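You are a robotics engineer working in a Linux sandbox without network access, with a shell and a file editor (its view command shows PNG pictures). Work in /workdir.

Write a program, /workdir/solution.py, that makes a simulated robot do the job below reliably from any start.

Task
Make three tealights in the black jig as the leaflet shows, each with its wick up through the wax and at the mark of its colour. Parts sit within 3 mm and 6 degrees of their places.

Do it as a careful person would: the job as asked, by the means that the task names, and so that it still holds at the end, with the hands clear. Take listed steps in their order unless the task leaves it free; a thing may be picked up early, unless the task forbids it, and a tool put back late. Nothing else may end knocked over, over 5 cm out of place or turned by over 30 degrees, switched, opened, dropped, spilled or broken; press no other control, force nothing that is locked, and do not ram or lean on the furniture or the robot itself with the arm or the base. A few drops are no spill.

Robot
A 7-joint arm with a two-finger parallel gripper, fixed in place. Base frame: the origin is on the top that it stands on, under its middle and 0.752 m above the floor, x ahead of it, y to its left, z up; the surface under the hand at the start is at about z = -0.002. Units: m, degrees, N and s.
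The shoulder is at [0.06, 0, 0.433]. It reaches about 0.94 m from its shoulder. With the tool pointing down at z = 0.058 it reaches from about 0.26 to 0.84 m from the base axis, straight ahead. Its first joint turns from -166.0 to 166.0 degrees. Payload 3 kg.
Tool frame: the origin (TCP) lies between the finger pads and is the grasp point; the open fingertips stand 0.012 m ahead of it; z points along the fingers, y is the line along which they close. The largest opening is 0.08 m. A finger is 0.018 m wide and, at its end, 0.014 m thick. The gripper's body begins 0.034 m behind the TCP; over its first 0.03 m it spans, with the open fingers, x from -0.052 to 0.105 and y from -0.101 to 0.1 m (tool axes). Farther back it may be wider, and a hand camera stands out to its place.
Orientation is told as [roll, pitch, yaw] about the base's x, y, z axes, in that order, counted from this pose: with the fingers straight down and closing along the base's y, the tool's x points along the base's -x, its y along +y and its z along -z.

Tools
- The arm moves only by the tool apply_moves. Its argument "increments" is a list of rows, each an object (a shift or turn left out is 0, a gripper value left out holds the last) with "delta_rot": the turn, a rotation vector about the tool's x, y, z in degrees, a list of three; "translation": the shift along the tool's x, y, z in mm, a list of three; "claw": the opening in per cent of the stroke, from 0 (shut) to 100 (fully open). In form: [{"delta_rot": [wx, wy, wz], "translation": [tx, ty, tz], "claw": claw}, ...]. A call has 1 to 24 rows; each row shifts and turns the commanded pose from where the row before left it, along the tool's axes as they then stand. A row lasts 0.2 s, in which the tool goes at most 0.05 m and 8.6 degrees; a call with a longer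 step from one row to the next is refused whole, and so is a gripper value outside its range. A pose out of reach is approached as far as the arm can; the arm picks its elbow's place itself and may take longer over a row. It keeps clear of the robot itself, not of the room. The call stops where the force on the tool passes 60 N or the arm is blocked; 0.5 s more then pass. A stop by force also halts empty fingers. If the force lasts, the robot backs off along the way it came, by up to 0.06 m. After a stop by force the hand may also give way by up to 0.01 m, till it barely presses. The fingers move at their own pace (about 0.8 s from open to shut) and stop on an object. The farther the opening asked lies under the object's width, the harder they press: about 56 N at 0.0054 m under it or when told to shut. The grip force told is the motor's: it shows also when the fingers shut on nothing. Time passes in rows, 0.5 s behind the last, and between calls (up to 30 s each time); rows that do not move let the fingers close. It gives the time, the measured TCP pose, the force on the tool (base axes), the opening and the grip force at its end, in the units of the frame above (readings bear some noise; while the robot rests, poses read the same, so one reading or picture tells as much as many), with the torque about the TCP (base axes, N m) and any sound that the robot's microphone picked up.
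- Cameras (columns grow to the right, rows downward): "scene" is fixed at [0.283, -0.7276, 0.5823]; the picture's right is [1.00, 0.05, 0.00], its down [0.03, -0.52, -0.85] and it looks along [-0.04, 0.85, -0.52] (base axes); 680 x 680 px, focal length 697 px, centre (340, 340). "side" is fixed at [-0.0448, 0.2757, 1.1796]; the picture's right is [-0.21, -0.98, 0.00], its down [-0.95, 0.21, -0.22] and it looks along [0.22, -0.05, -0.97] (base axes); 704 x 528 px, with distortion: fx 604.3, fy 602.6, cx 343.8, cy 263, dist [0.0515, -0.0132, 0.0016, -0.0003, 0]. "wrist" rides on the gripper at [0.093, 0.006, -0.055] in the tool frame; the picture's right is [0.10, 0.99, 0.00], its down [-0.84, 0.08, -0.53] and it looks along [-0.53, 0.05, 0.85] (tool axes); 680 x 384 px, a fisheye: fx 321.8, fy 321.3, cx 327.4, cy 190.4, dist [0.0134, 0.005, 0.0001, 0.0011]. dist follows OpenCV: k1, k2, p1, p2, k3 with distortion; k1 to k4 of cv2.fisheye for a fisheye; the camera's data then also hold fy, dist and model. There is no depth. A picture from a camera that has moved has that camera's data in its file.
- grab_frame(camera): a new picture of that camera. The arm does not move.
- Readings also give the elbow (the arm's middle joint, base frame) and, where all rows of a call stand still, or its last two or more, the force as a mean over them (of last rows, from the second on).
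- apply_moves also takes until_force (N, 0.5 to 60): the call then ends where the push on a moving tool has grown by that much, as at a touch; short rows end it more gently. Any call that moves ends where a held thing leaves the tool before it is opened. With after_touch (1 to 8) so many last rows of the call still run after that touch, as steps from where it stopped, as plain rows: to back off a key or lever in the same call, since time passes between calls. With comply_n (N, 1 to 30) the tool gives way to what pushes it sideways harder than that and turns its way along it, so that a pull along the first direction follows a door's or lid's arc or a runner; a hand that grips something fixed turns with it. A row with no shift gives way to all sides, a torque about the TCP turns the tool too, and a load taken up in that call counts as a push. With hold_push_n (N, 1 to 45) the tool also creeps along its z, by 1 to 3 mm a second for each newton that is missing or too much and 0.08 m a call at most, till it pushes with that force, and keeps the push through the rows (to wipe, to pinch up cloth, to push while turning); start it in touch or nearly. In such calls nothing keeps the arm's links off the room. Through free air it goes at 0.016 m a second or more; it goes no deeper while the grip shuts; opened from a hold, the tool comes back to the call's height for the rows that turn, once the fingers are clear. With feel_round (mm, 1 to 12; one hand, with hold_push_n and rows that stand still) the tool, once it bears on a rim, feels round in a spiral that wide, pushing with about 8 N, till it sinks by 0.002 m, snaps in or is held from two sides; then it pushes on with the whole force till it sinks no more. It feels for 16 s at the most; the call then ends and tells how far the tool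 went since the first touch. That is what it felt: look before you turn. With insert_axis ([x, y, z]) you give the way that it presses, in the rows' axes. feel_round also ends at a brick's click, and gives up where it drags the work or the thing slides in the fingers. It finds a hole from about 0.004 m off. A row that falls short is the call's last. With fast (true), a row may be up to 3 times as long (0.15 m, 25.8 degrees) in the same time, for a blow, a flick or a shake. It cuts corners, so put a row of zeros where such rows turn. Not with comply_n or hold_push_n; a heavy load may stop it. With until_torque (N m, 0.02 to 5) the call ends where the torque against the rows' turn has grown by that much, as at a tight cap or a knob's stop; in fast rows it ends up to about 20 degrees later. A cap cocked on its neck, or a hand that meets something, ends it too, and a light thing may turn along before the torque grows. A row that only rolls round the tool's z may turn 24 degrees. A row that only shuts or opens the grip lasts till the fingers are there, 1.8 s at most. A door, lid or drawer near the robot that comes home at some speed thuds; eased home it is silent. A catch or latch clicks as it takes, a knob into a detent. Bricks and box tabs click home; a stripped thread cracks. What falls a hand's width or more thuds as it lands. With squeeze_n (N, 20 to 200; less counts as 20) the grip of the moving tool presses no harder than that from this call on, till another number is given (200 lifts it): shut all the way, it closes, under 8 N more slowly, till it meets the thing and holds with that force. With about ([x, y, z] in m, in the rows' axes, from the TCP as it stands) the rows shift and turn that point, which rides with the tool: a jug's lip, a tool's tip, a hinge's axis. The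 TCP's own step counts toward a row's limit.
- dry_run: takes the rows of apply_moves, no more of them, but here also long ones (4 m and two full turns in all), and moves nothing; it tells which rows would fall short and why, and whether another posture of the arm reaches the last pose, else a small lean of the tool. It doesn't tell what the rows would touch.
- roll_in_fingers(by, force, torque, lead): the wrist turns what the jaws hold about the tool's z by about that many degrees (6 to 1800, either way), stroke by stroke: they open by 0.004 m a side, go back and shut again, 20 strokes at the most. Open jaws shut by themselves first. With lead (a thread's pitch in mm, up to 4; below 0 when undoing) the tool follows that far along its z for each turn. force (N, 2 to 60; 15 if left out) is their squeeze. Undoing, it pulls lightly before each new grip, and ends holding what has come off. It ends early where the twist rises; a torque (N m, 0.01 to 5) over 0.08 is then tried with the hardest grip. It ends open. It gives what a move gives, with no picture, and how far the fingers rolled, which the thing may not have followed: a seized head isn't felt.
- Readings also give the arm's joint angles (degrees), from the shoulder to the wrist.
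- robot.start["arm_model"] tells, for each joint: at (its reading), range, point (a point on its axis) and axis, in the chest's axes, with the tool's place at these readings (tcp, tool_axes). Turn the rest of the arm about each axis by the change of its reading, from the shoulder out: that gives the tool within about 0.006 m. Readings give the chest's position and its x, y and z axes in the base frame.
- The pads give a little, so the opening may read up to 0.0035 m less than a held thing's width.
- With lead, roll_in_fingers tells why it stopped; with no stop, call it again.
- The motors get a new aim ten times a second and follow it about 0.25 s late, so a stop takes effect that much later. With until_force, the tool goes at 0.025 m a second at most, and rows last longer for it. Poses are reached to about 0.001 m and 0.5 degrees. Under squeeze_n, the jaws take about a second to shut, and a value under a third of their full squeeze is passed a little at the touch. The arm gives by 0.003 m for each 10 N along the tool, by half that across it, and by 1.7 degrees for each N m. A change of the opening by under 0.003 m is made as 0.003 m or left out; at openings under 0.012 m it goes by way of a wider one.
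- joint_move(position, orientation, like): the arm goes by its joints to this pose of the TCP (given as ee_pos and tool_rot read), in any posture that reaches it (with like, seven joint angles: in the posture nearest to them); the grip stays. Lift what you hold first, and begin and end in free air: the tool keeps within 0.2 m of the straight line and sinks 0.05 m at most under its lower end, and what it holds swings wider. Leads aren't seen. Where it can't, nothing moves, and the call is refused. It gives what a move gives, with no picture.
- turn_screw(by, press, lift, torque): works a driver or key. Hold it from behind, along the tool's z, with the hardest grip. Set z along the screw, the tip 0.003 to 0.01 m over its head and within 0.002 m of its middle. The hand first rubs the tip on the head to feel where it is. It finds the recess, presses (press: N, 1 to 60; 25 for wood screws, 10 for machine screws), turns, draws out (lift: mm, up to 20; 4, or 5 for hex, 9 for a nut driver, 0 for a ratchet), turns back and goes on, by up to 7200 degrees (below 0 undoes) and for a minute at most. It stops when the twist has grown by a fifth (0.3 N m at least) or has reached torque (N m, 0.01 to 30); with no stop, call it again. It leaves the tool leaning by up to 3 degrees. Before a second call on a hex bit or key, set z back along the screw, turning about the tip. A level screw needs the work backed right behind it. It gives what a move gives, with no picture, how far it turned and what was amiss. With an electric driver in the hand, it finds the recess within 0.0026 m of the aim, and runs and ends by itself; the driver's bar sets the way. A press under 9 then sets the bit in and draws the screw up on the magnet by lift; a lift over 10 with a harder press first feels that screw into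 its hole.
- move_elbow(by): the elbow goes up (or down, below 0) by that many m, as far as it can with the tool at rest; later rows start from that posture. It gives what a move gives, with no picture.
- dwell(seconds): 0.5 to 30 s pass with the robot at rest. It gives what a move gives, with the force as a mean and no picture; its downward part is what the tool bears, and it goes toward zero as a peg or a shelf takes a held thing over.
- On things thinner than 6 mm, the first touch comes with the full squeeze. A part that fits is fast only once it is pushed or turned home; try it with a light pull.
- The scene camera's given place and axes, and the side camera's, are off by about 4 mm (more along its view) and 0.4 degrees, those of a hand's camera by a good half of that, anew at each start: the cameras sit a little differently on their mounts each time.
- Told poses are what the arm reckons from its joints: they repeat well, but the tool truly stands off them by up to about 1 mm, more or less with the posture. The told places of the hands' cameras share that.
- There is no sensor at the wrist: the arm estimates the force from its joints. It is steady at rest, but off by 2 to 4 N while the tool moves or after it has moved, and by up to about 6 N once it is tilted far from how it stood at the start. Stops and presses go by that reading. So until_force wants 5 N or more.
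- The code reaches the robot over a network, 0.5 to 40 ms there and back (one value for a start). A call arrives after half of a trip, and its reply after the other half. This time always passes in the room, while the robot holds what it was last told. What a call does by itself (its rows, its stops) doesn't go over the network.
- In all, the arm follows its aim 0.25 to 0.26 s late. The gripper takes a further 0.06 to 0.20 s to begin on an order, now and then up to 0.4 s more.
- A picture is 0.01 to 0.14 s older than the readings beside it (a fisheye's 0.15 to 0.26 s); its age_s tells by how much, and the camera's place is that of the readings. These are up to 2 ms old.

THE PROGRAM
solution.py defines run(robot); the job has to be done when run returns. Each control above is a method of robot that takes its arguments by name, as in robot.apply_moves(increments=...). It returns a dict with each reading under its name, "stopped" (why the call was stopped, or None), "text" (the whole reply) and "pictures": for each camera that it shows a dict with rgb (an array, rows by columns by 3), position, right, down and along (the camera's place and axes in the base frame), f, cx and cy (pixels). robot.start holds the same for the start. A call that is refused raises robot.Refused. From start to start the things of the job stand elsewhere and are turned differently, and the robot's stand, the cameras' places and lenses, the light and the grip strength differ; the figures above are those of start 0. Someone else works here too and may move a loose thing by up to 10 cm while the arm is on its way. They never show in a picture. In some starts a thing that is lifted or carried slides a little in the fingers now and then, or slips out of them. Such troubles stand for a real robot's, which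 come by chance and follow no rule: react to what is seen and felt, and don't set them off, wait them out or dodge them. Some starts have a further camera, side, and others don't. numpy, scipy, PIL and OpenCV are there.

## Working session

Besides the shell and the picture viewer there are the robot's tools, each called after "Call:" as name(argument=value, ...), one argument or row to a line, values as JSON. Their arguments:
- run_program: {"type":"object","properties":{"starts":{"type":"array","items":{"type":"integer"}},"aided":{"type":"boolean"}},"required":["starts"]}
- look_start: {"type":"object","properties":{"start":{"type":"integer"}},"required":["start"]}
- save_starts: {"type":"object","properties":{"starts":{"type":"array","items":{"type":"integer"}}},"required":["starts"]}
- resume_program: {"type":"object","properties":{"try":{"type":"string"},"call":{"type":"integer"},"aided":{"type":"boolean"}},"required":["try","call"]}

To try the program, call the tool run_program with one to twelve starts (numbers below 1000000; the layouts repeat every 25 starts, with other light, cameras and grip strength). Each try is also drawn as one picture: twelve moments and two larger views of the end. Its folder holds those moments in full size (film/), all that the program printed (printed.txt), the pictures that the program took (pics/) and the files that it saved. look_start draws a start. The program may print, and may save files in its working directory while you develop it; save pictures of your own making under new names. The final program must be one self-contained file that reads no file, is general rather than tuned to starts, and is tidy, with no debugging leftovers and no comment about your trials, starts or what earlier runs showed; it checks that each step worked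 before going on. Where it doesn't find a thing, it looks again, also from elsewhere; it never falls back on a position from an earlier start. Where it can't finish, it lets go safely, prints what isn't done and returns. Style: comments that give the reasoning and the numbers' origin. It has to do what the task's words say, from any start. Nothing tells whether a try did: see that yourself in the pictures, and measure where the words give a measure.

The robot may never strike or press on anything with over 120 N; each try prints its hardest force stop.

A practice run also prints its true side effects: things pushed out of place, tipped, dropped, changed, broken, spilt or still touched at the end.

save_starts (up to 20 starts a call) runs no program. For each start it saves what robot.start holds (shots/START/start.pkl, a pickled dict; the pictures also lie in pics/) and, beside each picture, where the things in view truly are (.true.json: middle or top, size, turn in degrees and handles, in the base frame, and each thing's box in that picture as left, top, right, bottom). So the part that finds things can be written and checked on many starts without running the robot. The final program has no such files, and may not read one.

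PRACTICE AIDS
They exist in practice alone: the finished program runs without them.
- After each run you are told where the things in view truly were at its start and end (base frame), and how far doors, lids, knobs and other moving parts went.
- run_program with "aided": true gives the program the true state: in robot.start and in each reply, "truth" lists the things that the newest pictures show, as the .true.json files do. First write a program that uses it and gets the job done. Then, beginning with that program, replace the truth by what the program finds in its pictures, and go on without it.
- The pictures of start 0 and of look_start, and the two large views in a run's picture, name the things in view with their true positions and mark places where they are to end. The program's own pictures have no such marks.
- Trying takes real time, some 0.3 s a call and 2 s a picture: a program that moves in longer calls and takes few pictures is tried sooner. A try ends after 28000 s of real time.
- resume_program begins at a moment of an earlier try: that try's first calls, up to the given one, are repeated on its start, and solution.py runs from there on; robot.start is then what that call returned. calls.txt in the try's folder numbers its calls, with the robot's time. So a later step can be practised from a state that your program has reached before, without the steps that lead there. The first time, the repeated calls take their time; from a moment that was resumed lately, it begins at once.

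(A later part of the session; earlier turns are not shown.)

```bash
cd /workdir && ls && wc -l src/*.py && cat build.sh && cat src/00_head.py src/10_view.py src/20_shapes.py
```

```text
__pycache__
build.sh
my
pics
runs
shots
solution.py
src
start0
   92 src/00_head.py
  148 src/10_view.py
  261 src/20_shapes.py
  219 src/30_find.py
  140 src/40_room.py
  160 src/45_scene.py
  119 src/50_arm.py
  294 src/60_plan.py
  370 src/70_job.py
 1803 total
cd /workdir; cat src/*.py > solution.py; [ "$1" = final ] || cat my/devtail.py >> solution.py; python3 -m py_compile solution.py
"""Make three tealights in the black jig: all cups, then all wicks, then the wax.

Everything is found with the wrist camera. A sweep round the base gives the jig,
a map of the room and the rough places of the parts. Outlines of the known shapes
are fitted to the edges in several pictures, which also calibrates the camera on
its bracket. Each part is measured again just before it is gripped, once more in
the fingers over its pocket, and a last time after it has been let go.

Lengths are in metres and angles in radians, unless a name or comment says otherwise.
"""
from collections import Counter
from copy import copy
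from dataclasses import dataclass, replace
from itertools import combinations, islice

import cv2
import numpy as np
from scipy import ndimage
from scipy.linalg import block_diag
from scipy.optimize import least_squares
from scipy.spatial.transform import Rotation

MM = 0.001
DEG = np.pi / 180
UP = np.array([0.0, 0.0, 1.0])
TOOL_DOWN = np.diag([-1.0, 1.0, -1.0])  # the tool's axes at roll = pitch = yaw = 0
SHOULDER = np.array([0.06, 0.0, 0.0])   # foot of the first joint's axis
STROKE = 80 * MM
FINGERTIP = 12 * MM                     # ahead of the TCP

# The robot's own stand, measured in rectified pictures: a raised plate and a pole on it.
PLATE = np.array([[-0.2, -0.135, 0.068], [0.15, 0.217, 0.102]])
POLE, POLE_RADIUS, COLUMN_RADIUS = np.array([-0.165, 0.17]), 0.045, 0.07

# The kit at its nominal size, measured in rectified close-ups. All of it is larger
# or smaller by one common factor, which the fit of the jig gives.
JIG_SIZE = np.array([220, 90, 25]) * MM
PITCH = 70 * MM                         # from pocket to pocket, and mark to mark
POCKET_Y, POCKET_RADIUS, POCKET_DEPTH = 8 * MM, 21.4 * MM, 10 * MM
MARK_Y, MARK_SIZE, MARK_RISE = -31 * MM, np.array([32.2, 16.2]) * MM, 0.4 * MM
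COLOURS = ("green", "yellow", "red")    # from the least red to the reddest
KINDS = ("cup", "wick", "wax")          # in the leaflet's order
RADIUS = {"cup": 19.5 * MM, "wick": 7.5 * MM, "wax": 18 * MM}   # wick: of its tab
HEIGHT = {"cup": 24 * MM, "wick": 40 * MM, "wax": 21 * MM}
CUP_WALL, CUP_FLOOR, CUP_FILLET = 0.5 * MM, 1 * MM, 0.65 * MM
CUP_RING, CUP_RING_HEIGHT = 8.6 * MM, 1.5 * MM  # on the cup's floor; it centres the tab
ROD_RADIUS, TAB_HEIGHT = 1.3 * MM, 1 * MM
WAX_CHAMFER, WAX_HOLE, WAX_FUNNEL = 0.8 * MM, 2.1 * MM, 5 * MM  # the funnel is underneath
BOARD_HEIGHT = 10.5 * MM                # both boards; they don't scale with the kit


class Trouble(Exception):
    """A step did not work; the message says which."""


def unit(v):
    return v / (np.linalg.norm(v, axis=-1, keepdims=True) + 1e-12)


def turn(vector):
    """Rotation matrices of rotation vectors."""
    return Rotation.from_rotvec(vector).as_matrix()


def heading(angle):
    """Level unit vectors."""
    return np.stack([np.cos(angle), np.sin(angle), np.zeros_like(angle)], -1)


def frame_on(axis):
    """Axes with z along the given one and y level."""
    side = np.cross(UP, axis)
    side = unit(side) if np.linalg.norm(side) > 1e-6 else np.array([0.0, 1.0, 0.0])
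    return np.column_stack([np.cross(side, axis), side, axis])


def lattice(*axes):
    """All combinations of the given values, one per row."""
    return np.stack(np.meshgrid(*axes, indexing="ij"), -1).reshape(-1, len(axes))


def tool_axes(yaw, lean, roll=0.0):
    """Tool axes from upright. A positive lean raises the camera's side of the hand."""
    angles = np.stack(np.broadcast_arrays(yaw, lean, roll), -1)
    return Rotation.from_euler("ZYX", angles).as_matrix() @ TOOL_DOWN


def bearing(point):
    """Direction of a point as seen from the first joint."""
    return np.arctan2(point[..., 1] - SHOULDER[1], point[..., 0] - SHOULDER[0])


# ---------------------------------------------------------------------------------
# Pictures
# ---------------------------------------------------------------------------------

def sample(image, pixels, how=cv2.INTER_LINEAR):
    """Values of an image at a 2-d array of (column, row) positions."""
    return cv2.remap(image, pixels.astype(np.float32), None, how,
                     borderMode=cv2.BORDER_REPLICATE)


def chroma(rgb):
    """Red against green and yellow against blue, as log ratios, which shade leaves alone."""
    r, g, b = np.moveaxis(np.log(np.asarray(rgb, np.float32) + 8), -1, 0)
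    return np.stack([r - g, (r + g) / 2 - b], -1)


class Mount:
    """The wrist camera's place on the hand: as told, and the correction found for it."""

    def __init__(self, picture, tcp, axes):
        self.offset = axes.T @ (picture["position"] - tcp)
        self.axes = axes.T @ np.column_stack([picture[k] for k in ("right", "down", "along")])
        self.correct(np.zeros(6))

    def correct(self, error):
        self.error, self.shift, self.twist = error, error[:3], turn(error[3:])


class View:
    """One fisheye picture of the wrist camera, with the hand's state when it was taken."""

    # Brightness and two colour differences. Colour counts more, as shadows have none.
    CHANNELS = np.array([[1 / 3, 1 / 3, 1 / 3], [1, -1, 0], [0.5, 0.5, -1]], np.float32)

    def __init__(self, picture, mount, gap):
        self.rgb = np.ascontiguousarray(picture["rgb"], np.uint8)
        self.mount, self.wobble = mount, 0.6 * MM  # how far its place may be off
        u, _, v = np.linalg.svd(np.column_stack([picture[k] for k in ("right", "down", "along")]))
        self.told_axes, self.told_place = u @ v, np.array(picture["position"], float)
        self.focal = np.array([picture["f"], picture["fy"]])
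        self.centre = np.array([picture["cx"], picture["cy"]])
        self.dist = picture["dist"]
        self.tool = self.told_axes @ mount.axes.T
        self.tcp = self.told_place - self.tool @ mount.offset
        self.smooth = cv2.GaussianBlur(self.rgb.astype(np.float32) @ self.CHANNELS.T, (0, 0), 0.7)

        # Usable pixels: inside the lens's circle, and not behind the fingers or the palm.
        rows, columns = np.indices(self.rgb.shape[:2])
        outer = np.hypot(columns - self.centre[0], rows - self.centre[1]) > 300
        black = outer & (self.smooth[..., 0] < 10)
        self.usable = 1 - cv2.dilate(black.astype(np.uint8), np.ones((9, 9), np.uint8))
        self.usable[[0, 1, -2, -1]] = self.usable[:, [0, 1, -2, -1]] = 0
        for side in (-1, 1):
            pad = lattice([-10, 10], [-2, 16], [-8, 13.5])
            shank = np.vstack([lattice([-11, 11], [2, 17], [-5]),
                               lattice([-12, 12], [-1, 29], [-25, -45])])
            for block in (pad, shank):
                block = (block * MM + [0, gap / 2, 0]) * [1, side, 1]
                self.hide(self.tcp + block @ self.tool.T)
        for y in range(-100, 100, 20):
            self.hide(self.tcp + lattice([-22, 22], [y, y + 20], [-31, -60]) * MM @ self.tool.T)

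    @property
    def place(self):
        return self.told_place + self.told_axes @ self.mount.shift

    @property
    def axes(self):
        return self.told_axes @ self.mount.twist

    def project(self, points):
        local = (points - self.place) @ self.axes
        off_axis = np.hypot(local[..., 0], local[..., 1]) + 1e-12
        angle = np.arctan2(off_axis, local[..., 2])
        bent = angle * np.polyval([*self.dist[::-1], 1.0], angle ** 2)
        return local[..., :2] * (bent / off_axis)[..., None] * self.focal + self.centre

    def hide(self, points):
        """Leave out the pixels that the convex hull of these points covers."""
        hull = cv2.convexHull(np.round(self.project(points)).astype(np.int32))
        cv2.fillConvexPoly(self.usable, hull, 0)

    def without(self, parts):
        """This view, less what these parts hide."""
        view = copy(self)
        view.usable = self.usable.copy()
        for part in parts:
            view.hide(part.hull(1.5 * MM))
        return view

    def shows(self, points, pixels=None):
        """Which points fall on usable pixels and aren't hidden by the robot's plate."""
        pixels = self.project(points) if pixels is None else pixels
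        column, row = np.moveaxis(np.round(pixels).astype(int), -1, 0)
        rows, columns = self.usable.shape
        shown = self.usable[np.clip(row, 0, rows - 1), np.clip(column, 0, columns - 1)] > 0
        sight = self.place - points
        for height in PLATE[:, 2]:
            if self.place[2] > height:
                crossing = points + sight * ((height - points[..., 2]) / sight[..., 2])[..., None]
                inside = (crossing > PLATE[0] - 3 * MM) & (crossing < PLATE[1] + 3 * MM)
                shown &= ~(inside[..., 0] & inside[..., 1])
        return shown

    def colours(self, points):
        """The colours at those of the points that the picture shows."""
        return sample(self.rgb, self.project(points)[None])[0][self.shows(points)]

    def trace(self, outline):
        """An outline's pixels, normals, half widths and weights in this picture."""
        pixels = self.project(outline[:, :3])
        along = (self.project(outline[:, :3] + 0.01 * outline[:, 3:6]) - pixels) / 0.01
        normals = unit(along[:, ::-1] * [1, -1])
        halves = outline[:, 6] * self.focal[0] / np.linalg.norm(outline[:, :3] - self.place, axis=1)
        weights = outline[:, 7] * np.linalg.norm(along, axis=1) * self.shows(outline[:, :3], pixels)
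        return pixels, normals, halves, weights

    def edges_near(self, pixels, normals, halves, reach):
        """How far along each normal the best edge lies, and how clear it is (0 to 1).

        A point with a half width looks for a line instead: two opposite edges, which
        blur keeps at least 1.2 pixels from its middle.
        """
        steps = np.arange(-reach - 0.5, reach + 0.75, 0.5)
        spots = pixels[:, None] + steps[:, None] * normals[:, None]
        across, along = normals[:, None], normals[:, None, ::-1] * [1, -1]
        flank = np.where(halves > 0, (halves ** 3 + 1.2 ** 3) ** (1 / 3), 0)[:, None, None] * across

        def slope(at, way):
            return sum(sample(self.smooth, at + side + way / 2, cv2.INTER_CUBIC)
                       - sample(self.smooth, at + side - way / 2, cv2.INTER_CUBIC)
                       for side in (-0.7 * along, 0.7 * along)) / 2

        power = np.sum(slope(spots - flank, across) * slope(spots + flank, across), -1)
        power *= np.where(halves > 0, -1, 1)[:, None]
        power -= 3 * np.sum(slope(spots + flank, along) ** 2, -1)  # none at 30 degrees askew
        strength = np.sqrt(np.maximum(power, 0))
        before, here, after = strength[:, :-2], strength[:, 1:-1], strength[:, 2:]
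        # Grain and wood figure make slopes of up to about 1.5 levels + 2 % per pixel.
        noise = 1.5 + 0.02 * sample(self.smooth, pixels[:, None])[..., 0]
        clarity = here ** 2 / (here ** 2 + noise ** 2) * ((here >= before) & (here > after))
        merit = clarity * here ** 0.5 * np.exp(-0.5 * (steps[1:-1] / reach) ** 2)
        best = np.arange(len(pixels)), merit.argmax(1)
        bend = np.maximum(2 * here[best] - before[best] - after[best], 1e-6)
        fraction = np.clip(0.25 * (after[best] - before[best]) / bend, -0.25, 0.25)
        return steps[1:-1][best[1]] + fraction, clarity[best]


# ---------------------------------------------------------------------------------
# Shapes, and fitting their outlines to pictures
# ---------------------------------------------------------------------------------
# An outline has one row for each short piece of edge: its middle (3), its run (3),
# half its width if it is a thin line, and a weight that is 0 where it is hidden.

def pieces(points, runs, weight=1.0, half=0.0):
    outline = np.empty((len(points), 8))
    outline[:, :3], outline[:, 3:6], outline[:, 6], outline[:, 7] = points, runs, half, weight
    return outline


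def line(start, end, count, weight=1.0, half=0.0):
    run = (end - start) / count
    return pieces(start + np.arange(0.5, count)[:, None] * run, run, weight, half)


def circle(centre, axes, radius, count, weight=1.0, half=0.0):
    angles = np.arange(0.5, count) * 2 * np.pi / count
    runs = heading(angles + np.pi / 2) @ axes.T * 2 * np.pi * radius / count
    return pieces(centre + radius * heading(angles) @ axes.T, runs, weight, half)


def seen_through(outline, eye, axis, centre, radius):
    """The outline without what lies behind a round opening and doesn't show through it."""
    depth, sight = (centre - outline[:, :3]) @ axis, eye - outline[:, :3]
    crossing = outline[:, :3] + sight * (depth / np.maximum(sight @ axis, 1e-6))[:, None]
    outline[:, 7] *= (depth < 0) | (np.linalg.norm(crossing - centre, axis=1) < radius)
    return outline


@dataclass(eq=False)
class Part:
    """A cup, wick or wax blank. Its axis points to what should be its top."""
    kind: str
    centre: np.ndarray
    axis: np.ndarray
    scale: float
    colour: str = ""
    mouth: tuple = ()  # centre and radius of the level opening that it sits in, if any
    match: float = 0.0
    evidence: float = 0.0

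    @property
    def radius(self):
        return RADIUS[self.kind] * self.scale

    @property
    def height(self):
        return HEIGHT[self.kind] * self.scale

    @property
    def top(self):
        return self.centre + self.axis * self.height / 2

    @property
    def foot(self):
        return self.centre - self.axis * self.height / 2

    @property
    def tilt(self):
        return np.arccos(np.clip(self.axis[2], -1, 1))

    @property
    def standing(self):
        """Upright, or propped up so that it can be taken by its top."""
        return bool(self.tilt < 50 * DEG)

    @property
    def width(self):
        """What the fingers close on."""
        return 2 * (ROD_RADIUS * self.scale if self.kind == "wick" else self.radius)

    def suits(self, seat):
        return (self.kind, self.colour) == (seat.kind, seat.colour)

    def varied(self, change):
        """Shifted by the first three numbers, its axis nudged by the other three."""
        return replace(self, centre=self.centre + change[:3], axis=unit(self.axis + change[3:]))

    def carried(self, axes, shift):
        """Turned by these axes about the origin, then shifted."""
        return replace(self, centre=axes @ self.centre + shift, axis=axes @ self.axis, mouth=())

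    def hull(self, margin=0.0):
        ring = heading(np.arange(16) * np.pi / 8) @ frame_on(self.axis).T
        return np.vstack([self.foot - margin * self.axis + (self.radius + margin) * ring,
                          self.top + margin * self.axis + (self.width / 2 + margin) * ring])

    def distance(self, points):
        """From points to the part's surface."""
        height = (points - self.foot) @ self.axis
        out = np.sqrt(np.maximum(np.sum((points - self.foot) ** 2, -1) - height ** 2, 0))

        def to_cylinder(radius, length):
            return np.hypot(np.maximum(out - radius, 0), height - np.clip(height, 0, length))

        return np.minimum(to_cylinder(self.width / 2, self.height),
                          to_cylinder(self.radius, TAB_HEIGHT))

    def outline(self, eye):
        outline = self.free_outline(eye)
        return seen_through(outline, eye, UP, *self.mouth) if self.mouth else outline

    def free_outline(self, eye):
        toward = eye - self.centre
        rise = toward @ self.axis
        out = np.linalg.norm(toward - rise * self.axis)
        front = unit(toward - rise * self.axis)
        axes = np.column_stack([front, np.cross(self.axis, front), self.axis])
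        if self.kind == "wick":
            rod = ROD_RADIUS * self.scale
            return np.vstack([  # in a cup the tab doesn't show: it is steel on steel
                circle(self.foot + TAB_HEIGHT / 2 * self.axis, axes, self.radius, 20, not self.mouth),
                line(self.foot + 0.2 * self.height * self.axis, self.top, 14, 2.0, rod),
                line(self.top - rod * axes[:, 1], self.top + rod * axes[:, 1], 1)])

        # A cup's outside mirrors what is round it, so its sides and its foot count for less.
        outside = 0.6 if self.kind == "cup" else 1.0
        graze = np.arccos(min(1.0, self.radius / max(out, 1e-9)))
        right, left = self.radius * heading(np.array([graze, -graze])) @ axes.T
        outline = [line(self.foot + right, self.top + right, 5, outside * (graze > 0)),
                   line(self.top + left, self.foot + left, 5, outside * (graze > 0))]
        for sign, end in ((1, self.top), (-1, self.foot)):
            facing = sign * rise > self.height / 2
            edge = circle(end, axes, self.radius, 36)
            spokes = (edge[:, :3] - end) / self.radius
            near = spokes @ front > np.cos(graze)
            if self.kind == "cup":
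                edge[:, 7] = 1.0 if facing else outside / 2 * near
                edge[:, :3] += -CUP_WALL / 2 * spokes if sign > 0 else CUP_FILLET * self.axis
            else:
                # Wax shows its silhouette only, made by one or the other edge of the chamfer.
                edge[:, 7] = near != facing
                flat = np.abs(unit(np.cross(edge[:, 3:6], eye - edge[:, :3])) @ self.axis) > 0.707
                edge[:, :3] -= WAX_CHAMFER * np.where(flat[:, None], spokes, sign * self.axis)
                hole = (WAX_HOLE if sign > 0 else WAX_FUNNEL) * self.scale
                outline.append(circle(end, axes, hole, 10, 1.5 * facing))
            outline.append(edge)
        if self.kind == "cup":
            ring = circle(self.foot + 1.5 * CUP_FLOOR * self.axis, axes, CUP_RING * self.scale, 20, 1, 0.4 * MM)
            outline.append(seen_through(ring, eye, self.axis, self.top, self.radius - 2 * MM))
        return np.vstack(outline)


@dataclass(eq=False)
class Jig:
    """The jig, placed by the middle of its top face. Its pockets are numbered along its x."""
    centre: np.ndarray
    yaw: float
    scale: float
    match: float = 0.0
    evidence: float = 0.0

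    @property
    def axes(self):
        return turn(self.yaw * UP)

    @property
    def marks(self):
        return np.array([self.point(x, MARK_Y) for x in (-PITCH, 0, PITCH)])

    def point(self, x, y):
        return self.centre + self.scale * self.axes @ [x, y, 0]

    def pocket(self, slot):
        return self.point((slot - 1) * PITCH, POCKET_Y)

    def varied(self, change):
        return Jig(self.centre + change[:3], self.yaw + change[3], self.scale + change[4])

    def distance(self, points):
        half = JIG_SIZE * self.scale / 2
        local = (points - self.centre) @ self.axes + half[2] * UP
        return np.linalg.norm(np.maximum(np.abs(local) - half, 0), axis=-1)

    def outline(self, _eye):
        outline = JIG_OUTLINE.copy()
        outline[:, :3] = self.centre + self.scale * outline[:, :3] @ self.axes.T
        outline[:, 3:6] = self.scale * outline[:, 3:6] @ self.axes.T
        return outline


def rectangle(centre, size, weight):
    corners = [centre + np.array([a * size[0] / 2, b * size[1] / 2, 0])
               for a, b in ((1, 1), (-1, 1), (-1, -1), (1, -1), (1, 1))]
    return np.vstack([line(a, b, int(np.sqrt(np.linalg.norm(b - a) / MM) * 1.3), weight)
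                      for a, b in zip(corners, corners[1:])])


# The bright marks are the surest edges; the others are black on black in places.
JIG_OUTLINE = np.vstack(
    [rectangle([0, 0, 0], JIG_SIZE, 0.3)]
    + [rectangle([x, MARK_Y, MARK_RISE], MARK_SIZE, 1.0) for x in (-PITCH, 0, PITCH)]
    + [circle([x, POCKET_Y, 0], np.eye(3), POCKET_RADIUS, 24, 0.2) for x in (-PITCH, 0, PITCH)])


def fit(shape, views, spread, reaches=(5, 3, 2, 1.5), mount_spread=()):
    """Move a shape till its outline lies on the edges in all the views.

    spread is how far each of its numbers may be off (0 holds it), or a matrix of such
    changes; reaches are the pixels searched in each round. With mount_spread, the
    camera's correction is fitted along with it. The result's match is the share of its
    outline that was found, and its evidence the length found beyond chance.
    """
    mount, count = views[0].mount, np.shape(spread)[-1]
    error = mount.error
    basis = spread if np.ndim(spread) == 2 else np.diag([*spread, *mount_spread])
    basis = basis[basis.any(1)]
    # The arm stands a little off its told pose, so each of several views may shift by itself.
    wobble = np.repeat([views[0].wobble, 0.2 * DEG], 3) * (len(views) > 1)

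    def realise(x):
        change = x @ basis
        if len(mount_spread):
            mount.correct(error + change[count:])
        return shape.varied(change[:count])

    def shifted(outline, by):
        shift = by[:3] + (outline[:, :3] - shape.centre) @ np.cross(by[3:], np.eye(3))
        return np.hstack([outline[:, :3] + shift, outline[:, 3:]])

    def measure(k, view, reach):
        """In one view: the offsets to the edges, their slopes by x, and how much each counts."""
        (swell, *own), common = len(basis) + 7 * k + np.arange(7), x[:len(basis)]
        outline = shifted(realise(common).outline(view.place), x[own] * wobble)
        pixels, normals, halves, weights = view.trace(outline)
        offsets, clarity = view.edges_near(pixels, normals, halves, reach)
        nudged = [view.project(shifted(outline, by)[:, :3]) for by in 1e-3 * np.diag(wobble)]
        for nudge in 1e-3 * np.eye(len(basis)):
            outline = shifted(realise(common + nudge).outline(view.place), x[own] * wobble)
            nudged.append(view.project(outline[:, :3]))
        slopes = np.zeros((len(pixels), len(x)))
        slopes[:, [*own, *range(len(basis))]] = np.sum((nudged - pixels) * normals, -1).T / 1e-3
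        # Glare and blur make a thing look larger or smaller by about half a pixel.
        slopes[:, swell] = 0.5 * (halves == 0)
        offsets -= slopes[:, swell] * x[swell]
        pixel_size = np.linalg.norm(outline[:, :3] - view.place, axis=1) / view.focal[0]
        return offsets, slopes, weights, clarity, halves > 0, pixel_size

    x = np.zeros(len(basis) + 7 * len(views))
    for reach in reaches:
        offsets, slopes, weights, clarity, thin, pixel_size = (
            np.concatenate(m) for m in zip(*(measure(k, view, reach) for k, view in enumerate(views))))
        step = np.zeros(len(x))
        for tolerance in reach * np.array([1.0, 0.5, 0.35, 0.25, 0.25]):
            # Edges of other things fade out as outliers; 2 pixels of edge count as one reading.
            trust = weights * clarity / 2 / (1 + ((offsets - slopes @ step) / tolerance) ** 2) ** 2
            step = np.linalg.solve((slopes.T * trust) @ slopes + np.eye(len(x)),
                                   (slopes.T * trust) @ offsets - x)
        x = x + step
    found = weights * clarity * np.exp(-0.5 * ((offsets - slopes @ step) / 0.6) ** 2)
    # Lines and edges have to show both: a board's edge looks like a rod without its tab,
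    # and a cup upside down like one without its ring.
    match = min(factor * found[group].sum() / (weights[group].sum() + 5)
                for group, factor in ((thin, 1.5), (~thin, 1.5), (slice(None), 1.0))
                if weights[group].sum() >= 0.15 * weights.sum())
    evidence = (found - weights / 4) @ pixel_size / len(views)  # a quarter finds an edge by chance
    return replace(realise(x[:len(basis)]), match=match, evidence=evidence)
```

```bash
cd /workdir && cat src/50_arm.py src/60_plan.py
```

```text
# ---------------------------------------------------------------------------------
# The arm
# ---------------------------------------------------------------------------------

class Kinematics:
    """Forward and inverse kinematics from the robot's own model, for many poses at once."""

    def __init__(self, start):
        model = start["arm_model"]
        chest, chest_axes = np.array(start["chest position"]), np.array(start["chest axes"])
        self.zero = np.radians(model["at"])
        self.low, self.high = np.radians(model["range"]).T
        self.pivots = chest + np.array(model["point"]) @ chest_axes
        self.spindles = unit(np.array(model["axis"]) @ chest_axes)
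        self.tcp = chest + np.array(model["tcp"]) @ chest_axes
        self.tool = Rotation.from_matrix((np.array(model["tool_axes"]) @ chest_axes).T).as_matrix()

    def forward(self, joints):
        """The TCP, the tool's axes, and a point on each joint's axis with its direction."""
        turned, shift = np.tile(np.eye(3), (len(joints), 1, 1)), np.zeros((len(joints), 3))
        pivots, spindles = [], []
        for pivot, spindle, angle in zip(self.pivots, self.spindles, (joints - self.zero).T):
            pivots.append(turned @ pivot + shift)
            spindles.append(turned @ spindle)
            cross, angle = np.cross(np.eye(3), spindle), angle[:, None, None]
            turned = turned @ (np.eye(3) + np.sin(angle) * cross + (1 - np.cos(angle)) * (cross @ cross))
            shift = pivots[-1] - turned @ pivot
        return turned @ self.tcp + shift, turned @ self.tool, np.stack(pivots, 1), np.stack(spindles, 1)

    def solve(self, tcp, axes, joints):
        """Damped least squares from the given joints; gives the joints and which got there."""
        low, high = self.low + 4 * DEG, self.high - 4 * DEG
        low[3] = 38 * DEG  # the arm is straight at 27 degrees, and then can't go in lines
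        for _ in range(40):
            at, at_axes, pivots, spindles = self.forward(joints)
            askew = Rotation.from_matrix(axes @ at_axes.transpose(0, 2, 1)).as_rotvec()
            error = np.hstack([tcp - at, 0.3 * askew])[..., None]
            slopes = np.concatenate([np.cross(spindles, at[:, None] - pivots), 0.3 * spindles], 2)
            pull = (slopes @ error)[..., 0]
            slopes[((joints <= low) & (pull < 0)) | ((joints >= high) & (pull > 0))] = 0
            square = slopes.transpose(0, 2, 1) @ slopes + 2e-4 * np.eye(6)
            step = (slopes @ np.linalg.solve(square, error))[..., 0]
            step *= 0.3 / np.maximum(np.abs(step).max(1, keepdims=True), 0.3)
            joints = np.clip(joints + step, low, high)
        return joints, np.linalg.norm(error[..., 0], axis=1) < 0.5 * MM

    def first_guess(self, tcp, axes, twist=0):
        """Elbow up, facing the pose; twist (-1, 0, 1) turns the forearm aside, for close work."""
        yaw = np.arctan2(-axes[:, 0, 1], axes[:, 1, 1])
        joints = np.tile(np.radians([40 * twist, 25, -25 * twist, 135, 70 * twist, 30, 0]), (len(tcp), 1))
        joints[:, 0] += bearing(tcp)
        middle = (self.low[6] + self.high[6]) / 2
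        joints[:, 6] = middle + np.angle(np.exp(1j * (bearing(tcp) - yaw - 50 * DEG * twist - middle)))
        return joints

    def strain(self, joints):
        """A cost for postures that are twisted, nearly stretched, or close to a joint's end."""
        spare = np.minimum(joints - self.low, self.high - joints)
        spare[:, 3] = np.minimum(1.5 * spare[:, 3], (joints[:, 3] - 30 * DEG) / 1.5)
        return (0.4 * np.abs(joints[:, [2, 4]]).sum(1)
                + 2 * np.sum(np.maximum(1 - spare / (15 * DEG), 0) ** 2, 1))


class Arm:
    """The robot's controls, with its last readings."""

    SQUEEZE = 20  # N, the least there is: the cups are thin and the wax is soft
    TOUCH = 7     # N; the force reading wanders by up to 4 N on the move

    def __init__(self, robot):
        self.robot = robot
        self.note(robot.start)
        self.mount = Mount(robot.start["pictures"]["wrist"], self.tcp, self.axes)

    def note(self, reply):
        self.tcp = np.array(reply["ee_pos"])
        self.axes = Rotation.from_euler("xyz", reply["tool_rot"], degrees=True).as_matrix() @ TOOL_DOWN
        self.joints = np.radians(reply["joint angles"])
        self.gap = reply["finger_gap"]
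        return reply["stopped"]

    def look(self):
        return View(self.robot.grab_frame(camera="wrist")["pictures"]["wrist"], self.mount, self.gap)

    def swing(self, tcp, axes, joints):
        """Go by the joints to a pose, in the given posture. Tells whether it got there."""
        angles = Rotation.from_matrix(axes @ TOOL_DOWN).as_euler("xyz", degrees=True)
        try:
            return not self.note(self.robot.joint_move(
                position=tcp.tolist(), orientation=angles.tolist(), like=np.degrees(joints).tolist()))
        except self.robot.Refused:
            return False

    def slide(self, tcp, pace=4 * MM, guarded=True):
        """Go in a straight line, if guarded only as far as a touch. Tells whether it got there.

        The joints' friction leaves the tool up to a millimetre off its aim, and alike
        from one short move to the next, so the aim is led by what it is off now.
        """
        way = tcp - self.tcp
        count = int(np.clip(np.ceil(np.linalg.norm(way) / pace), 1, 24))
        rows = [{"translation": (self.axes.T @ way / count / MM).tolist()}] * count
        stopped = self.note(self.robot.apply_moves(
            increments=rows, **({"until_force": self.TOUCH} if guarded else {})))
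        return not stopped and np.linalg.norm(self.tcp - tcp) < 4 * MM

    def rise(self, height):
        return self.slide(self.tcp + height * UP, 8 * MM, guarded=False)

    def open(self, gap):
        """Set the opening, and make sure that the fingers aren't caught on anything."""
        self.note(self.robot.apply_moves(increments=[{"claw": 100 * gap / STROKE}],
                                         squeeze_n=self.SQUEEZE))
        return abs(self.gap - gap) < 3.5 * MM

    def shut(self):
        self.open(0.0)


# ---------------------------------------------------------------------------------
# Planning: postures, viewpoints, grips and paths that keep clear of everything
# ---------------------------------------------------------------------------------

def balls(xs, ys, zs, radius):
    return lattice(xs, ys, zs, [radius]) * MM


# The hand as balls (x, y, z, radius in the tool's axes), from its data and side views of it.
FINGER = np.vstack([balls([-9, -4.5, 0, 4.5, 9], [0, 7, 14], [12], 0),
                    balls([-5, 5], [4, 10], [6, -2], 5),
                    balls([-5, 5], [12], [-12], 7), balls([-4, 4], [18], [-25], 9)])
HAND = np.vstack([balls([0], np.linspace(-86, 86, 13), [-52], 20),     # palm
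                  balls([0], np.linspace(-75, 75, 7), [-85], 32),
                  balls([-42], [-12, 12], [-68, -88], 14),              # box on its back
                  balls([0], [-75, -45, 45, 75], [-125], 35),           # handle and cable
                  balls([0], [0], [-135, -175, -215, -250], 50)])       # last two joints


PINCH = np.array([0, 0, 5 * MM])  # the point between the pads that a part's axis runs through
# How far under a standing part's top the fingers reach. A cup ends up 14 mm proud of the jig
# and a wick 16 mm proud of the cup; wax has to drop by as much as the fingers cover of it.
GRIP_DEPTH = {"cup": 10.5 * MM, "wick": 12 * MM, "wax": 8.5 * MM}
SPARE = 12 * MM  # of opening, beyond a part's width
HOVER = 45 * MM  # over a grip: lifts a part's foot above the wicks that stand round it


@dataclass
class Pose:
    tcp: np.ndarray
    axes: np.ndarray
    joints: np.ndarray
    cost: float = 0.0
    gap: float = 0.0  # the opening that there is room for


def finger_reach(axes, up):
    """How far the fingers' lowest corner lies under the pinch point."""
    return np.abs(up @ axes) @ [9 * MM, 0, FINGERTIP - PINCH[2]]


class Planner:
    """Knows the scene and the part in the fingers, and finds the arm's way among the things."""

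    def __init__(self, arm, scene):
        self.arm, self.scene, self.room = arm, scene, scene.room
        self.kinematics = Kinematics(arm.robot.start)
        body = arm.mount.offset - 13 * MM * arm.mount.axes[:, 2]
        self.hand = np.vstack([HAND, [*body, 22 * MM], balls([45, 65], [0], [-82], 15)])
        self.held = None  # in the tool's axes
        self.refused = np.zeros((0, 7))  # postures that the robot found no way to

    def clearance(self, centres, radii, shapes):
        """The room round each ball. Exact shapes and the floor need less of it."""
        gaps = [self.room.distance(centres) - radii]
        gaps += [2 * (shape.distance(centres) - radii - 0.5 * MM) for shape in shapes]
        gaps.append(3 * (centres[..., 2] - radii - self.room.floor(centres) - 0.5 * MM))
        return np.min(gaps, 0)

    def hand_clearance(self, tcp, axes, gap, ignore=None, load=None):
        """For each pose, the room round the hand's body, and round the fingers with their load."""
        finger = FINGER + [0, gap / 2, 0, 0]
        hand = np.vstack([self.hand, finger, finger * [1, -1, 1, 1]])
        if load:
            hand = np.vstack([hand, np.pad(np.vstack([load.hull(), load.foot]), ((0, 0), (0, 1)))])
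        centres = tcp[:, None] + hand[:, :3] @ axes.transpose(0, 2, 1)
        room = self.clearance(centres, hand[:, 3], [s for s in self.scene.shapes() if s is not ignore])
        return np.array([room[:, :len(self.hand)].min(1), 2 * room[:, len(self.hand):].min(1)])

    def forearm_clearance(self, joints):
        _, _, pivots, spindles = self.kinematics.forward(joints)
        wrist, back, side = pivots[:, 5], -spindles[:, 4], spindles[:, 5]
        centres = [wrist + along * back + across * side for along, across in
                   ((0, 0), (0, 0.06), (0, -0.06), (0.08, 0.05), (0.08, -0.05), (0.16, 0), (0.24, 0))]
        return self.clearance(np.stack(centres, 1), 0.05, []).min(1)

    def doubt(self, joints):
        """A cost for postures like those that were refused."""
        return 2 * np.sum(np.abs(joints[:, None] - self.refused).max(2) < 25 * DEG, 1)

    def postures(self, tcp, axes):
        """For each pose the best joints and their cost, which is infinite where there are none."""
        best, cost = np.zeros((len(tcp), 7)), np.full(len(tcp), np.inf)
        for twist in (0, -1, 1):
            todo = np.flatnonzero(cost > 0.8)
            if len(todo):
                guess = self.kinematics.first_guess(tcp[todo], axes[todo], twist)
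                joints, reached = self.kinematics.solve(tcp[todo], axes[todo], guess)
                strain = self.kinematics.strain(joints) + tightness(self.forearm_clearance(joints))
                strain += self.doubt(joints)
                better = reached & (strain < cost[todo])
                best[todo[better]], cost[todo[better]] = joints[better], strain[better]
        return best, cost

    def pose(self, tcp, axes, like=None):
        """The pose with joints near the given ones; None if it is out of reach."""
        guess = self.kinematics.first_guess(tcp[None], axes[None]) if like is None else like[None]
        joints, reached = self.kinematics.solve(tcp[None], axes[None], guess)
        return Pose(tcp, axes, joints[0]) if reached[0] else None

    def lookout(self, direction, radius, outward, height=0.43):
        """A pose over all the clutter, its camera looking that far outward from straight down."""
        mount = self.arm.mount
        axes = tool_axes(direction, np.arctan2(-mount.axes[0, 2], mount.axes[2, 2]) - outward)
        return self.pose(SHOULDER + radius * heading(direction) + height * UP - axes @ mount.offset, axes)

    def viewpoints(self, target, distance, count, varied=False):
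        """Poses that look at a point from different sides, or (varied) with the hand turned anew."""
        mount = self.arm.mount
        yaw, lean, roll, right, down = DEG * lattice(
            np.arange(-90, 181, 30), [-20, 0, 15, 30, 45], [-20, 0, 20] if varied else [0],
            [-15, 15] if varied else [-26, 0, 26], [-5] if varied else [-15, 0]).T
        axes = tool_axes(bearing(target) + yaw, lean, roll)
        rays = unit(np.column_stack([np.tan(right), np.tan(down), np.ones(len(yaw))])) @ mount.axes.T
        sights = np.einsum("nij,nj->ni", axes, rays)
        tcp = target - distance * sights - axes @ mount.offset
        on_sight = target - np.linspace(0.25, 1, 10)[:, None, None] * distance * sights
        cost = (4 * np.abs(np.cos(30 * DEG) + sights[:, 2]) + 0.2 * np.abs(yaw) + tightness(self.room.distance(on_sight).min(0))
                + tightness(self.hand_clearance(tcp, axes, self.arm.gap, load=self.held).min(0) - 20 * MM))
        keep = np.flatnonzero(np.isfinite(cost) & (sights[:, 2] < -np.cos(56 * DEG)))
        tcp, axes, sights = tcp[keep], axes[keep], sights[keep]
        joints, strain = self.postures(tcp, axes)
        cost, chosen, last = cost[keep] + strain, [], self.arm.joints
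        while len(chosen) < count and np.isfinite(cost).any():
            i = np.argmin(cost + 0.4 * np.abs(joints - last).max(1))
            chosen.append(Pose(tcp[i], axes[i], joints[i]))
            last = joints[i]
            if varied:
                cost[np.sum(axes * axes[i], (1, 2)) > 1 + 2 * np.cos(45 * DEG)] = np.inf
            else:
                apart = np.arccos(np.clip(sights @ sights[i], -1, 1))
                cost += np.where(apart < 25 * DEG, np.inf, 3 * np.maximum(50 * DEG - apart, 0))
        return chosen

    def best_descent(self, tcp, axes, height, gap, cost, ignore=None):
        """Of some poses, the one best reached from that height above it: gives the upper pose."""
        for share, weight in ((0, 1), (0.2, 0.1), (0.5, 0.3), (1, 0.3)):
            if not (keep := np.isfinite(cost)).any():
                return None
            tcp, axes, cost = tcp[keep], axes[keep], cost[keep]
            tight = tightness(self.hand_clearance(tcp + share * height * UP, axes, gap, ignore))
            cost = cost + weight * tight.sum(0)
        keep = np.argsort(cost)[:min(np.isfinite(cost).sum(), 150)]
        if len(keep):
            tcp, axes = tcp[keep], axes[keep]
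            low, strain = self.postures(tcp, axes)
            high, reached = self.kinematics.solve(tcp + height * UP, axes, low)
            cost = np.where(reached, cost[keep] + strain + self.kinematics.strain(high) / 2, np.inf)
            i = np.argmin(cost + 0.1 * np.abs(high - self.arm.joints).max(1))
            if np.isfinite(cost[i]):
                return Pose(tcp[i] + height * UP, axes[i], high[i], cost[i], gap)
        return None

    def release_height(self, held, seat):
        """How far over its seat a part is let go. Wax has to drop: its fingers stop at the cup's rim."""
        if held.kind != "wax":
            return 0.0
        covered = (held.top - PINCH) @ held.axis + finger_reach(np.eye(3), held.axis)
        return seat.mouth[0][2] + 1.5 * MM + covered - seat.top[2]

    def insertion(self, held, seat):
        """The pose from which a held part can go straight down to its seat, or None."""
        if held.axis[2] > -np.cos(50 * DEG):
            return None  # the fingers would be too low beside it
        jig, yaw = self.scene.jig, np.arange(24) * 15 * DEG
        axes = tool_axes(yaw, np.arctan2(held.axis[0], -held.axis[2]))
        release = self.release_height(held, seat)
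        tcp = seat.centre + release * UP - axes @ held.centre
        # The camera should be on the side of the marks, or the fingers hide the jig from it.
        blind = np.linalg.norm((tcp + axes @ self.arm.mount.offset - jig.point(0, -0.05))[:, :2], axis=1)
        height = (HEIGHT["wick"] * jig.scale + 14 * MM) - release  # over any wick in the jig
        return self.best_descent(tcp, axes, height, held.width + SPARE, 100 * blind ** 2)

    def setting_down(self, held, spots):
        """The pose over one of the spots to stand a held part there, else to lay it there; or None."""
        which, yaw, lean = lattice(range(len(spots)), np.arange(0, 360, 30), np.arange(-55, 86, 5)).T
        axes = tool_axes(yaw * DEG, lean * DEG)
        hull = held.hull() @ axes.transpose(0, 2, 1)
        tcp = spots[which.astype(int)] - axes @ held.foot * [1, 1, 0] - hull[..., 2].min(1)[:, None] * UP
        tilt = np.arccos(np.clip((axes @ held.axis)[:, 2], -1, 1))
        # One that will lie faces another way each time, till a grip from there stands it up.
        cost = 8 * tilt + 3 * (tilt > 45 * DEG) * np.random.random(len(tilt))
        upright = tilt < (12 if held.kind == "wick" else 45) * DEG  # from there it rights itself
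        for these in (upright, np.abs(tilt - 95 * DEG) < 6 * DEG):
            if pose := self.best_descent(tcp[these], axes[these], HOVER, span(held) + SPARE, cost[these]):
                return pose
        return None

    def grips_across(self, part):
        """For each lean of the fingers against a part, the best pose over it to close across its axis."""
        leans = DEG * (np.arange(-45, 41, 7.5) if part.standing else np.arange(-175, 181, 5))
        yaw, lean, along = lattice(np.arange(24) * 15 * DEG, leans, [0] if part.standing else [-0.15, 0, 0.15]).T
        axes = frame_on(part.axis) @ tool_axes(yaw, lean)
        if part.standing:
            pinch = part.top + np.outer(finger_reach(axes, part.axis) - GRIP_DEPTH[part.kind], part.axis)
        else:
            pinch = part.centre + np.outer(along * part.height, part.axis)
            pinch[:, 2] = np.maximum(pinch[:, 2], self.room.floor_under(part) + MM + finger_reach(axes, UP))
        tcp = pinch - axes @ PINCH
        usable = (axes[:, 2, 2] < -np.cos(60 * DEG)) & (np.abs(axes[:, 2, 1]) < np.sin(16 * DEG))
        # A camera that is raised a little sees best where things are sideways.
        cost = np.abs(lean - 5 * DEG) + 3 * np.abs(axes[:, 2, 1]) + 4 * np.abs(along)
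        for these in usable & (lean == leans[:, None]):
            yield self.best_descent(tcp[these], axes[these], HOVER, part.width + SPARE, cost[these], part)

    def grips_endwise(self, part):
        """For a lying part with no room at its sides: the pose over it to pinch its two faces, or its tab."""
        if not part.standing and part.tilt < 125 * DEG:
            yaw, lean, aside = lattice([-90, 90], np.arange(-40, 41, 10), [-4 * MM, 0, 4 * MM]).T
            axes = tool_axes(np.arctan2(part.axis[1], part.axis[0]) + yaw * DEG, lean * DEG)
            middle, length = (part.foot, TAB_HEIGHT) if part.kind == "wick" else (part.centre, part.height)
            # The fingertips stop short of the axis, where a wick has its rod.
            tcp = middle - (FINGERTIP + 2.5 * MM) * axes[:, :, 2] + aside[:, None] * axes[:, :, 0]
            cost = np.abs(lean * DEG) + 0.1 * np.abs(aside) / MM
            yield self.best_descent(tcp, axes, HOVER, length + SPARE, cost, part)

    def grip(self, part, seat, spots):
        """The pose over a part from which to take it: for its seat if any will do, else for a spot."""
        for poses in (self.grips_across(part), self.grips_endwise(part)):
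            options = [(pose, in_fingers(part, pose.tcp - HOVER * UP, pose.axes)) for pose in poses if pose]
            for onward in ([lambda held: self.insertion(held, seat)] * part.standing
                           + [lambda held: self.setting_down(held, spots)]):
                rated = [(pose.cost + after.cost, pose) for pose, held in options if (after := onward(held))]
                if rated:
                    return min(rated, key=lambda entry: entry[0])[1]
        raise Trouble(f"there is no room to grip the {part.kind}")

    def route(self, goal, skip):
        """The stops on the way to a pose: direct if that is clear, else rising. Skips the plainest ways."""
        arm = self.arm
        start = Pose(arm.tcp, arm.axes, arm.joints)

        def raised(pose, height):
            inward = unit((SHOULDER - pose.tcp) * [1, 1, 0])
            spare = np.linalg.norm((pose.tcp - SHOULDER)[:2]) - 0.4  # 0.4 m is mid reach
            return self.pose(pose.tcp + height * (UP + 2 * spare * inward), pose.axes, pose.joints)

        def routes():
            yield []
            for height in (0.04, 0.1, 0.2):
                first, second = raised(start, height), raised(goal, height)
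                yield from ([first], [second], [first, second])
            hubs = [self.lookout(bearing(pose.tcp), 0.28, 30 * DEG) for pose in (start, goal)]
            for height in (0.04, 0.1, 0.2):
                yield [pose for pose in (raised(start, height), *hubs, raised(goal, height)) if pose]

        def between(a, b, step):
            return np.linspace(a.joints, b.joints, 2 + int(np.abs((b.joints - a.joints) / step).max()))

        best, best_share = [], 0.3
        for route in filter(all, islice(routes(), skip, None)):
            legs = list(zip([start, *route], [*route, goal]))
            joints = np.vstack([between(*leg, 1.5 * DEG) for leg in legs])
            tcp, axes = self.kinematics.forward(joints)[:2]
            room = np.minimum(self.hand_clearance(tcp, axes, arm.gap, load=self.held).min(0),
                              self.forearm_clearance(joints))
            # 25 mm are wanted, but near the two ends no more than there is.
            ends = [room[i] - 3 * MM + 0.2 * np.linalg.norm(tcp - tcp[i], axis=1) for i in (0, -1)]
            share = 1 + np.min((room - np.minimum(25 * MM, np.min(ends, 0)))
                               / np.clip(np.min(ends, 0), 5 * MM, 25 * MM))
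            if share > best_share:
                best, best_share = legs, share
            if share >= 1:
                break
        stops = []
        for a, b in best:
            # Short swings keep the arm on the line through joint space that was checked.
            joints = between(a, b, np.radians([50, 40, 40, 50, 60, 60, 110]))[1:-1]
            stops += [*zip(*self.kinematics.forward(joints)[:2], joints), (b.tcp, b.axes, b.joints)]
        return stops


def endwise(held):
    return abs(held.axis[1]) > 0.7


def span(held):
    """How far apart a held part keeps the fingers."""
    return held.width if not endwise(held) else TAB_HEIGHT if held.kind == "wick" else held.height


def in_fingers(part, tcp, axes):
    """A part in the tool's axes, once the fingers have turned it square and pushed it to their middle."""
    held = part.carried(axes.T, -axes.T @ tcp)
    if endwise(held):
        return replace(held, axis=unit(held.axis * [0, 1, 0]))
    return replace(held, centre=held.centre * [1, 0, 1], axis=unit(held.axis * [1, 0, 1]))


def tightness(clearance):
    """A cost that starts at 15 mm of room, and is infinite with none."""
    return np.where(clearance < 0, np.inf, 6 / (np.clip(clearance / MM, 0, 15) + 1) - 6 / 16)
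```

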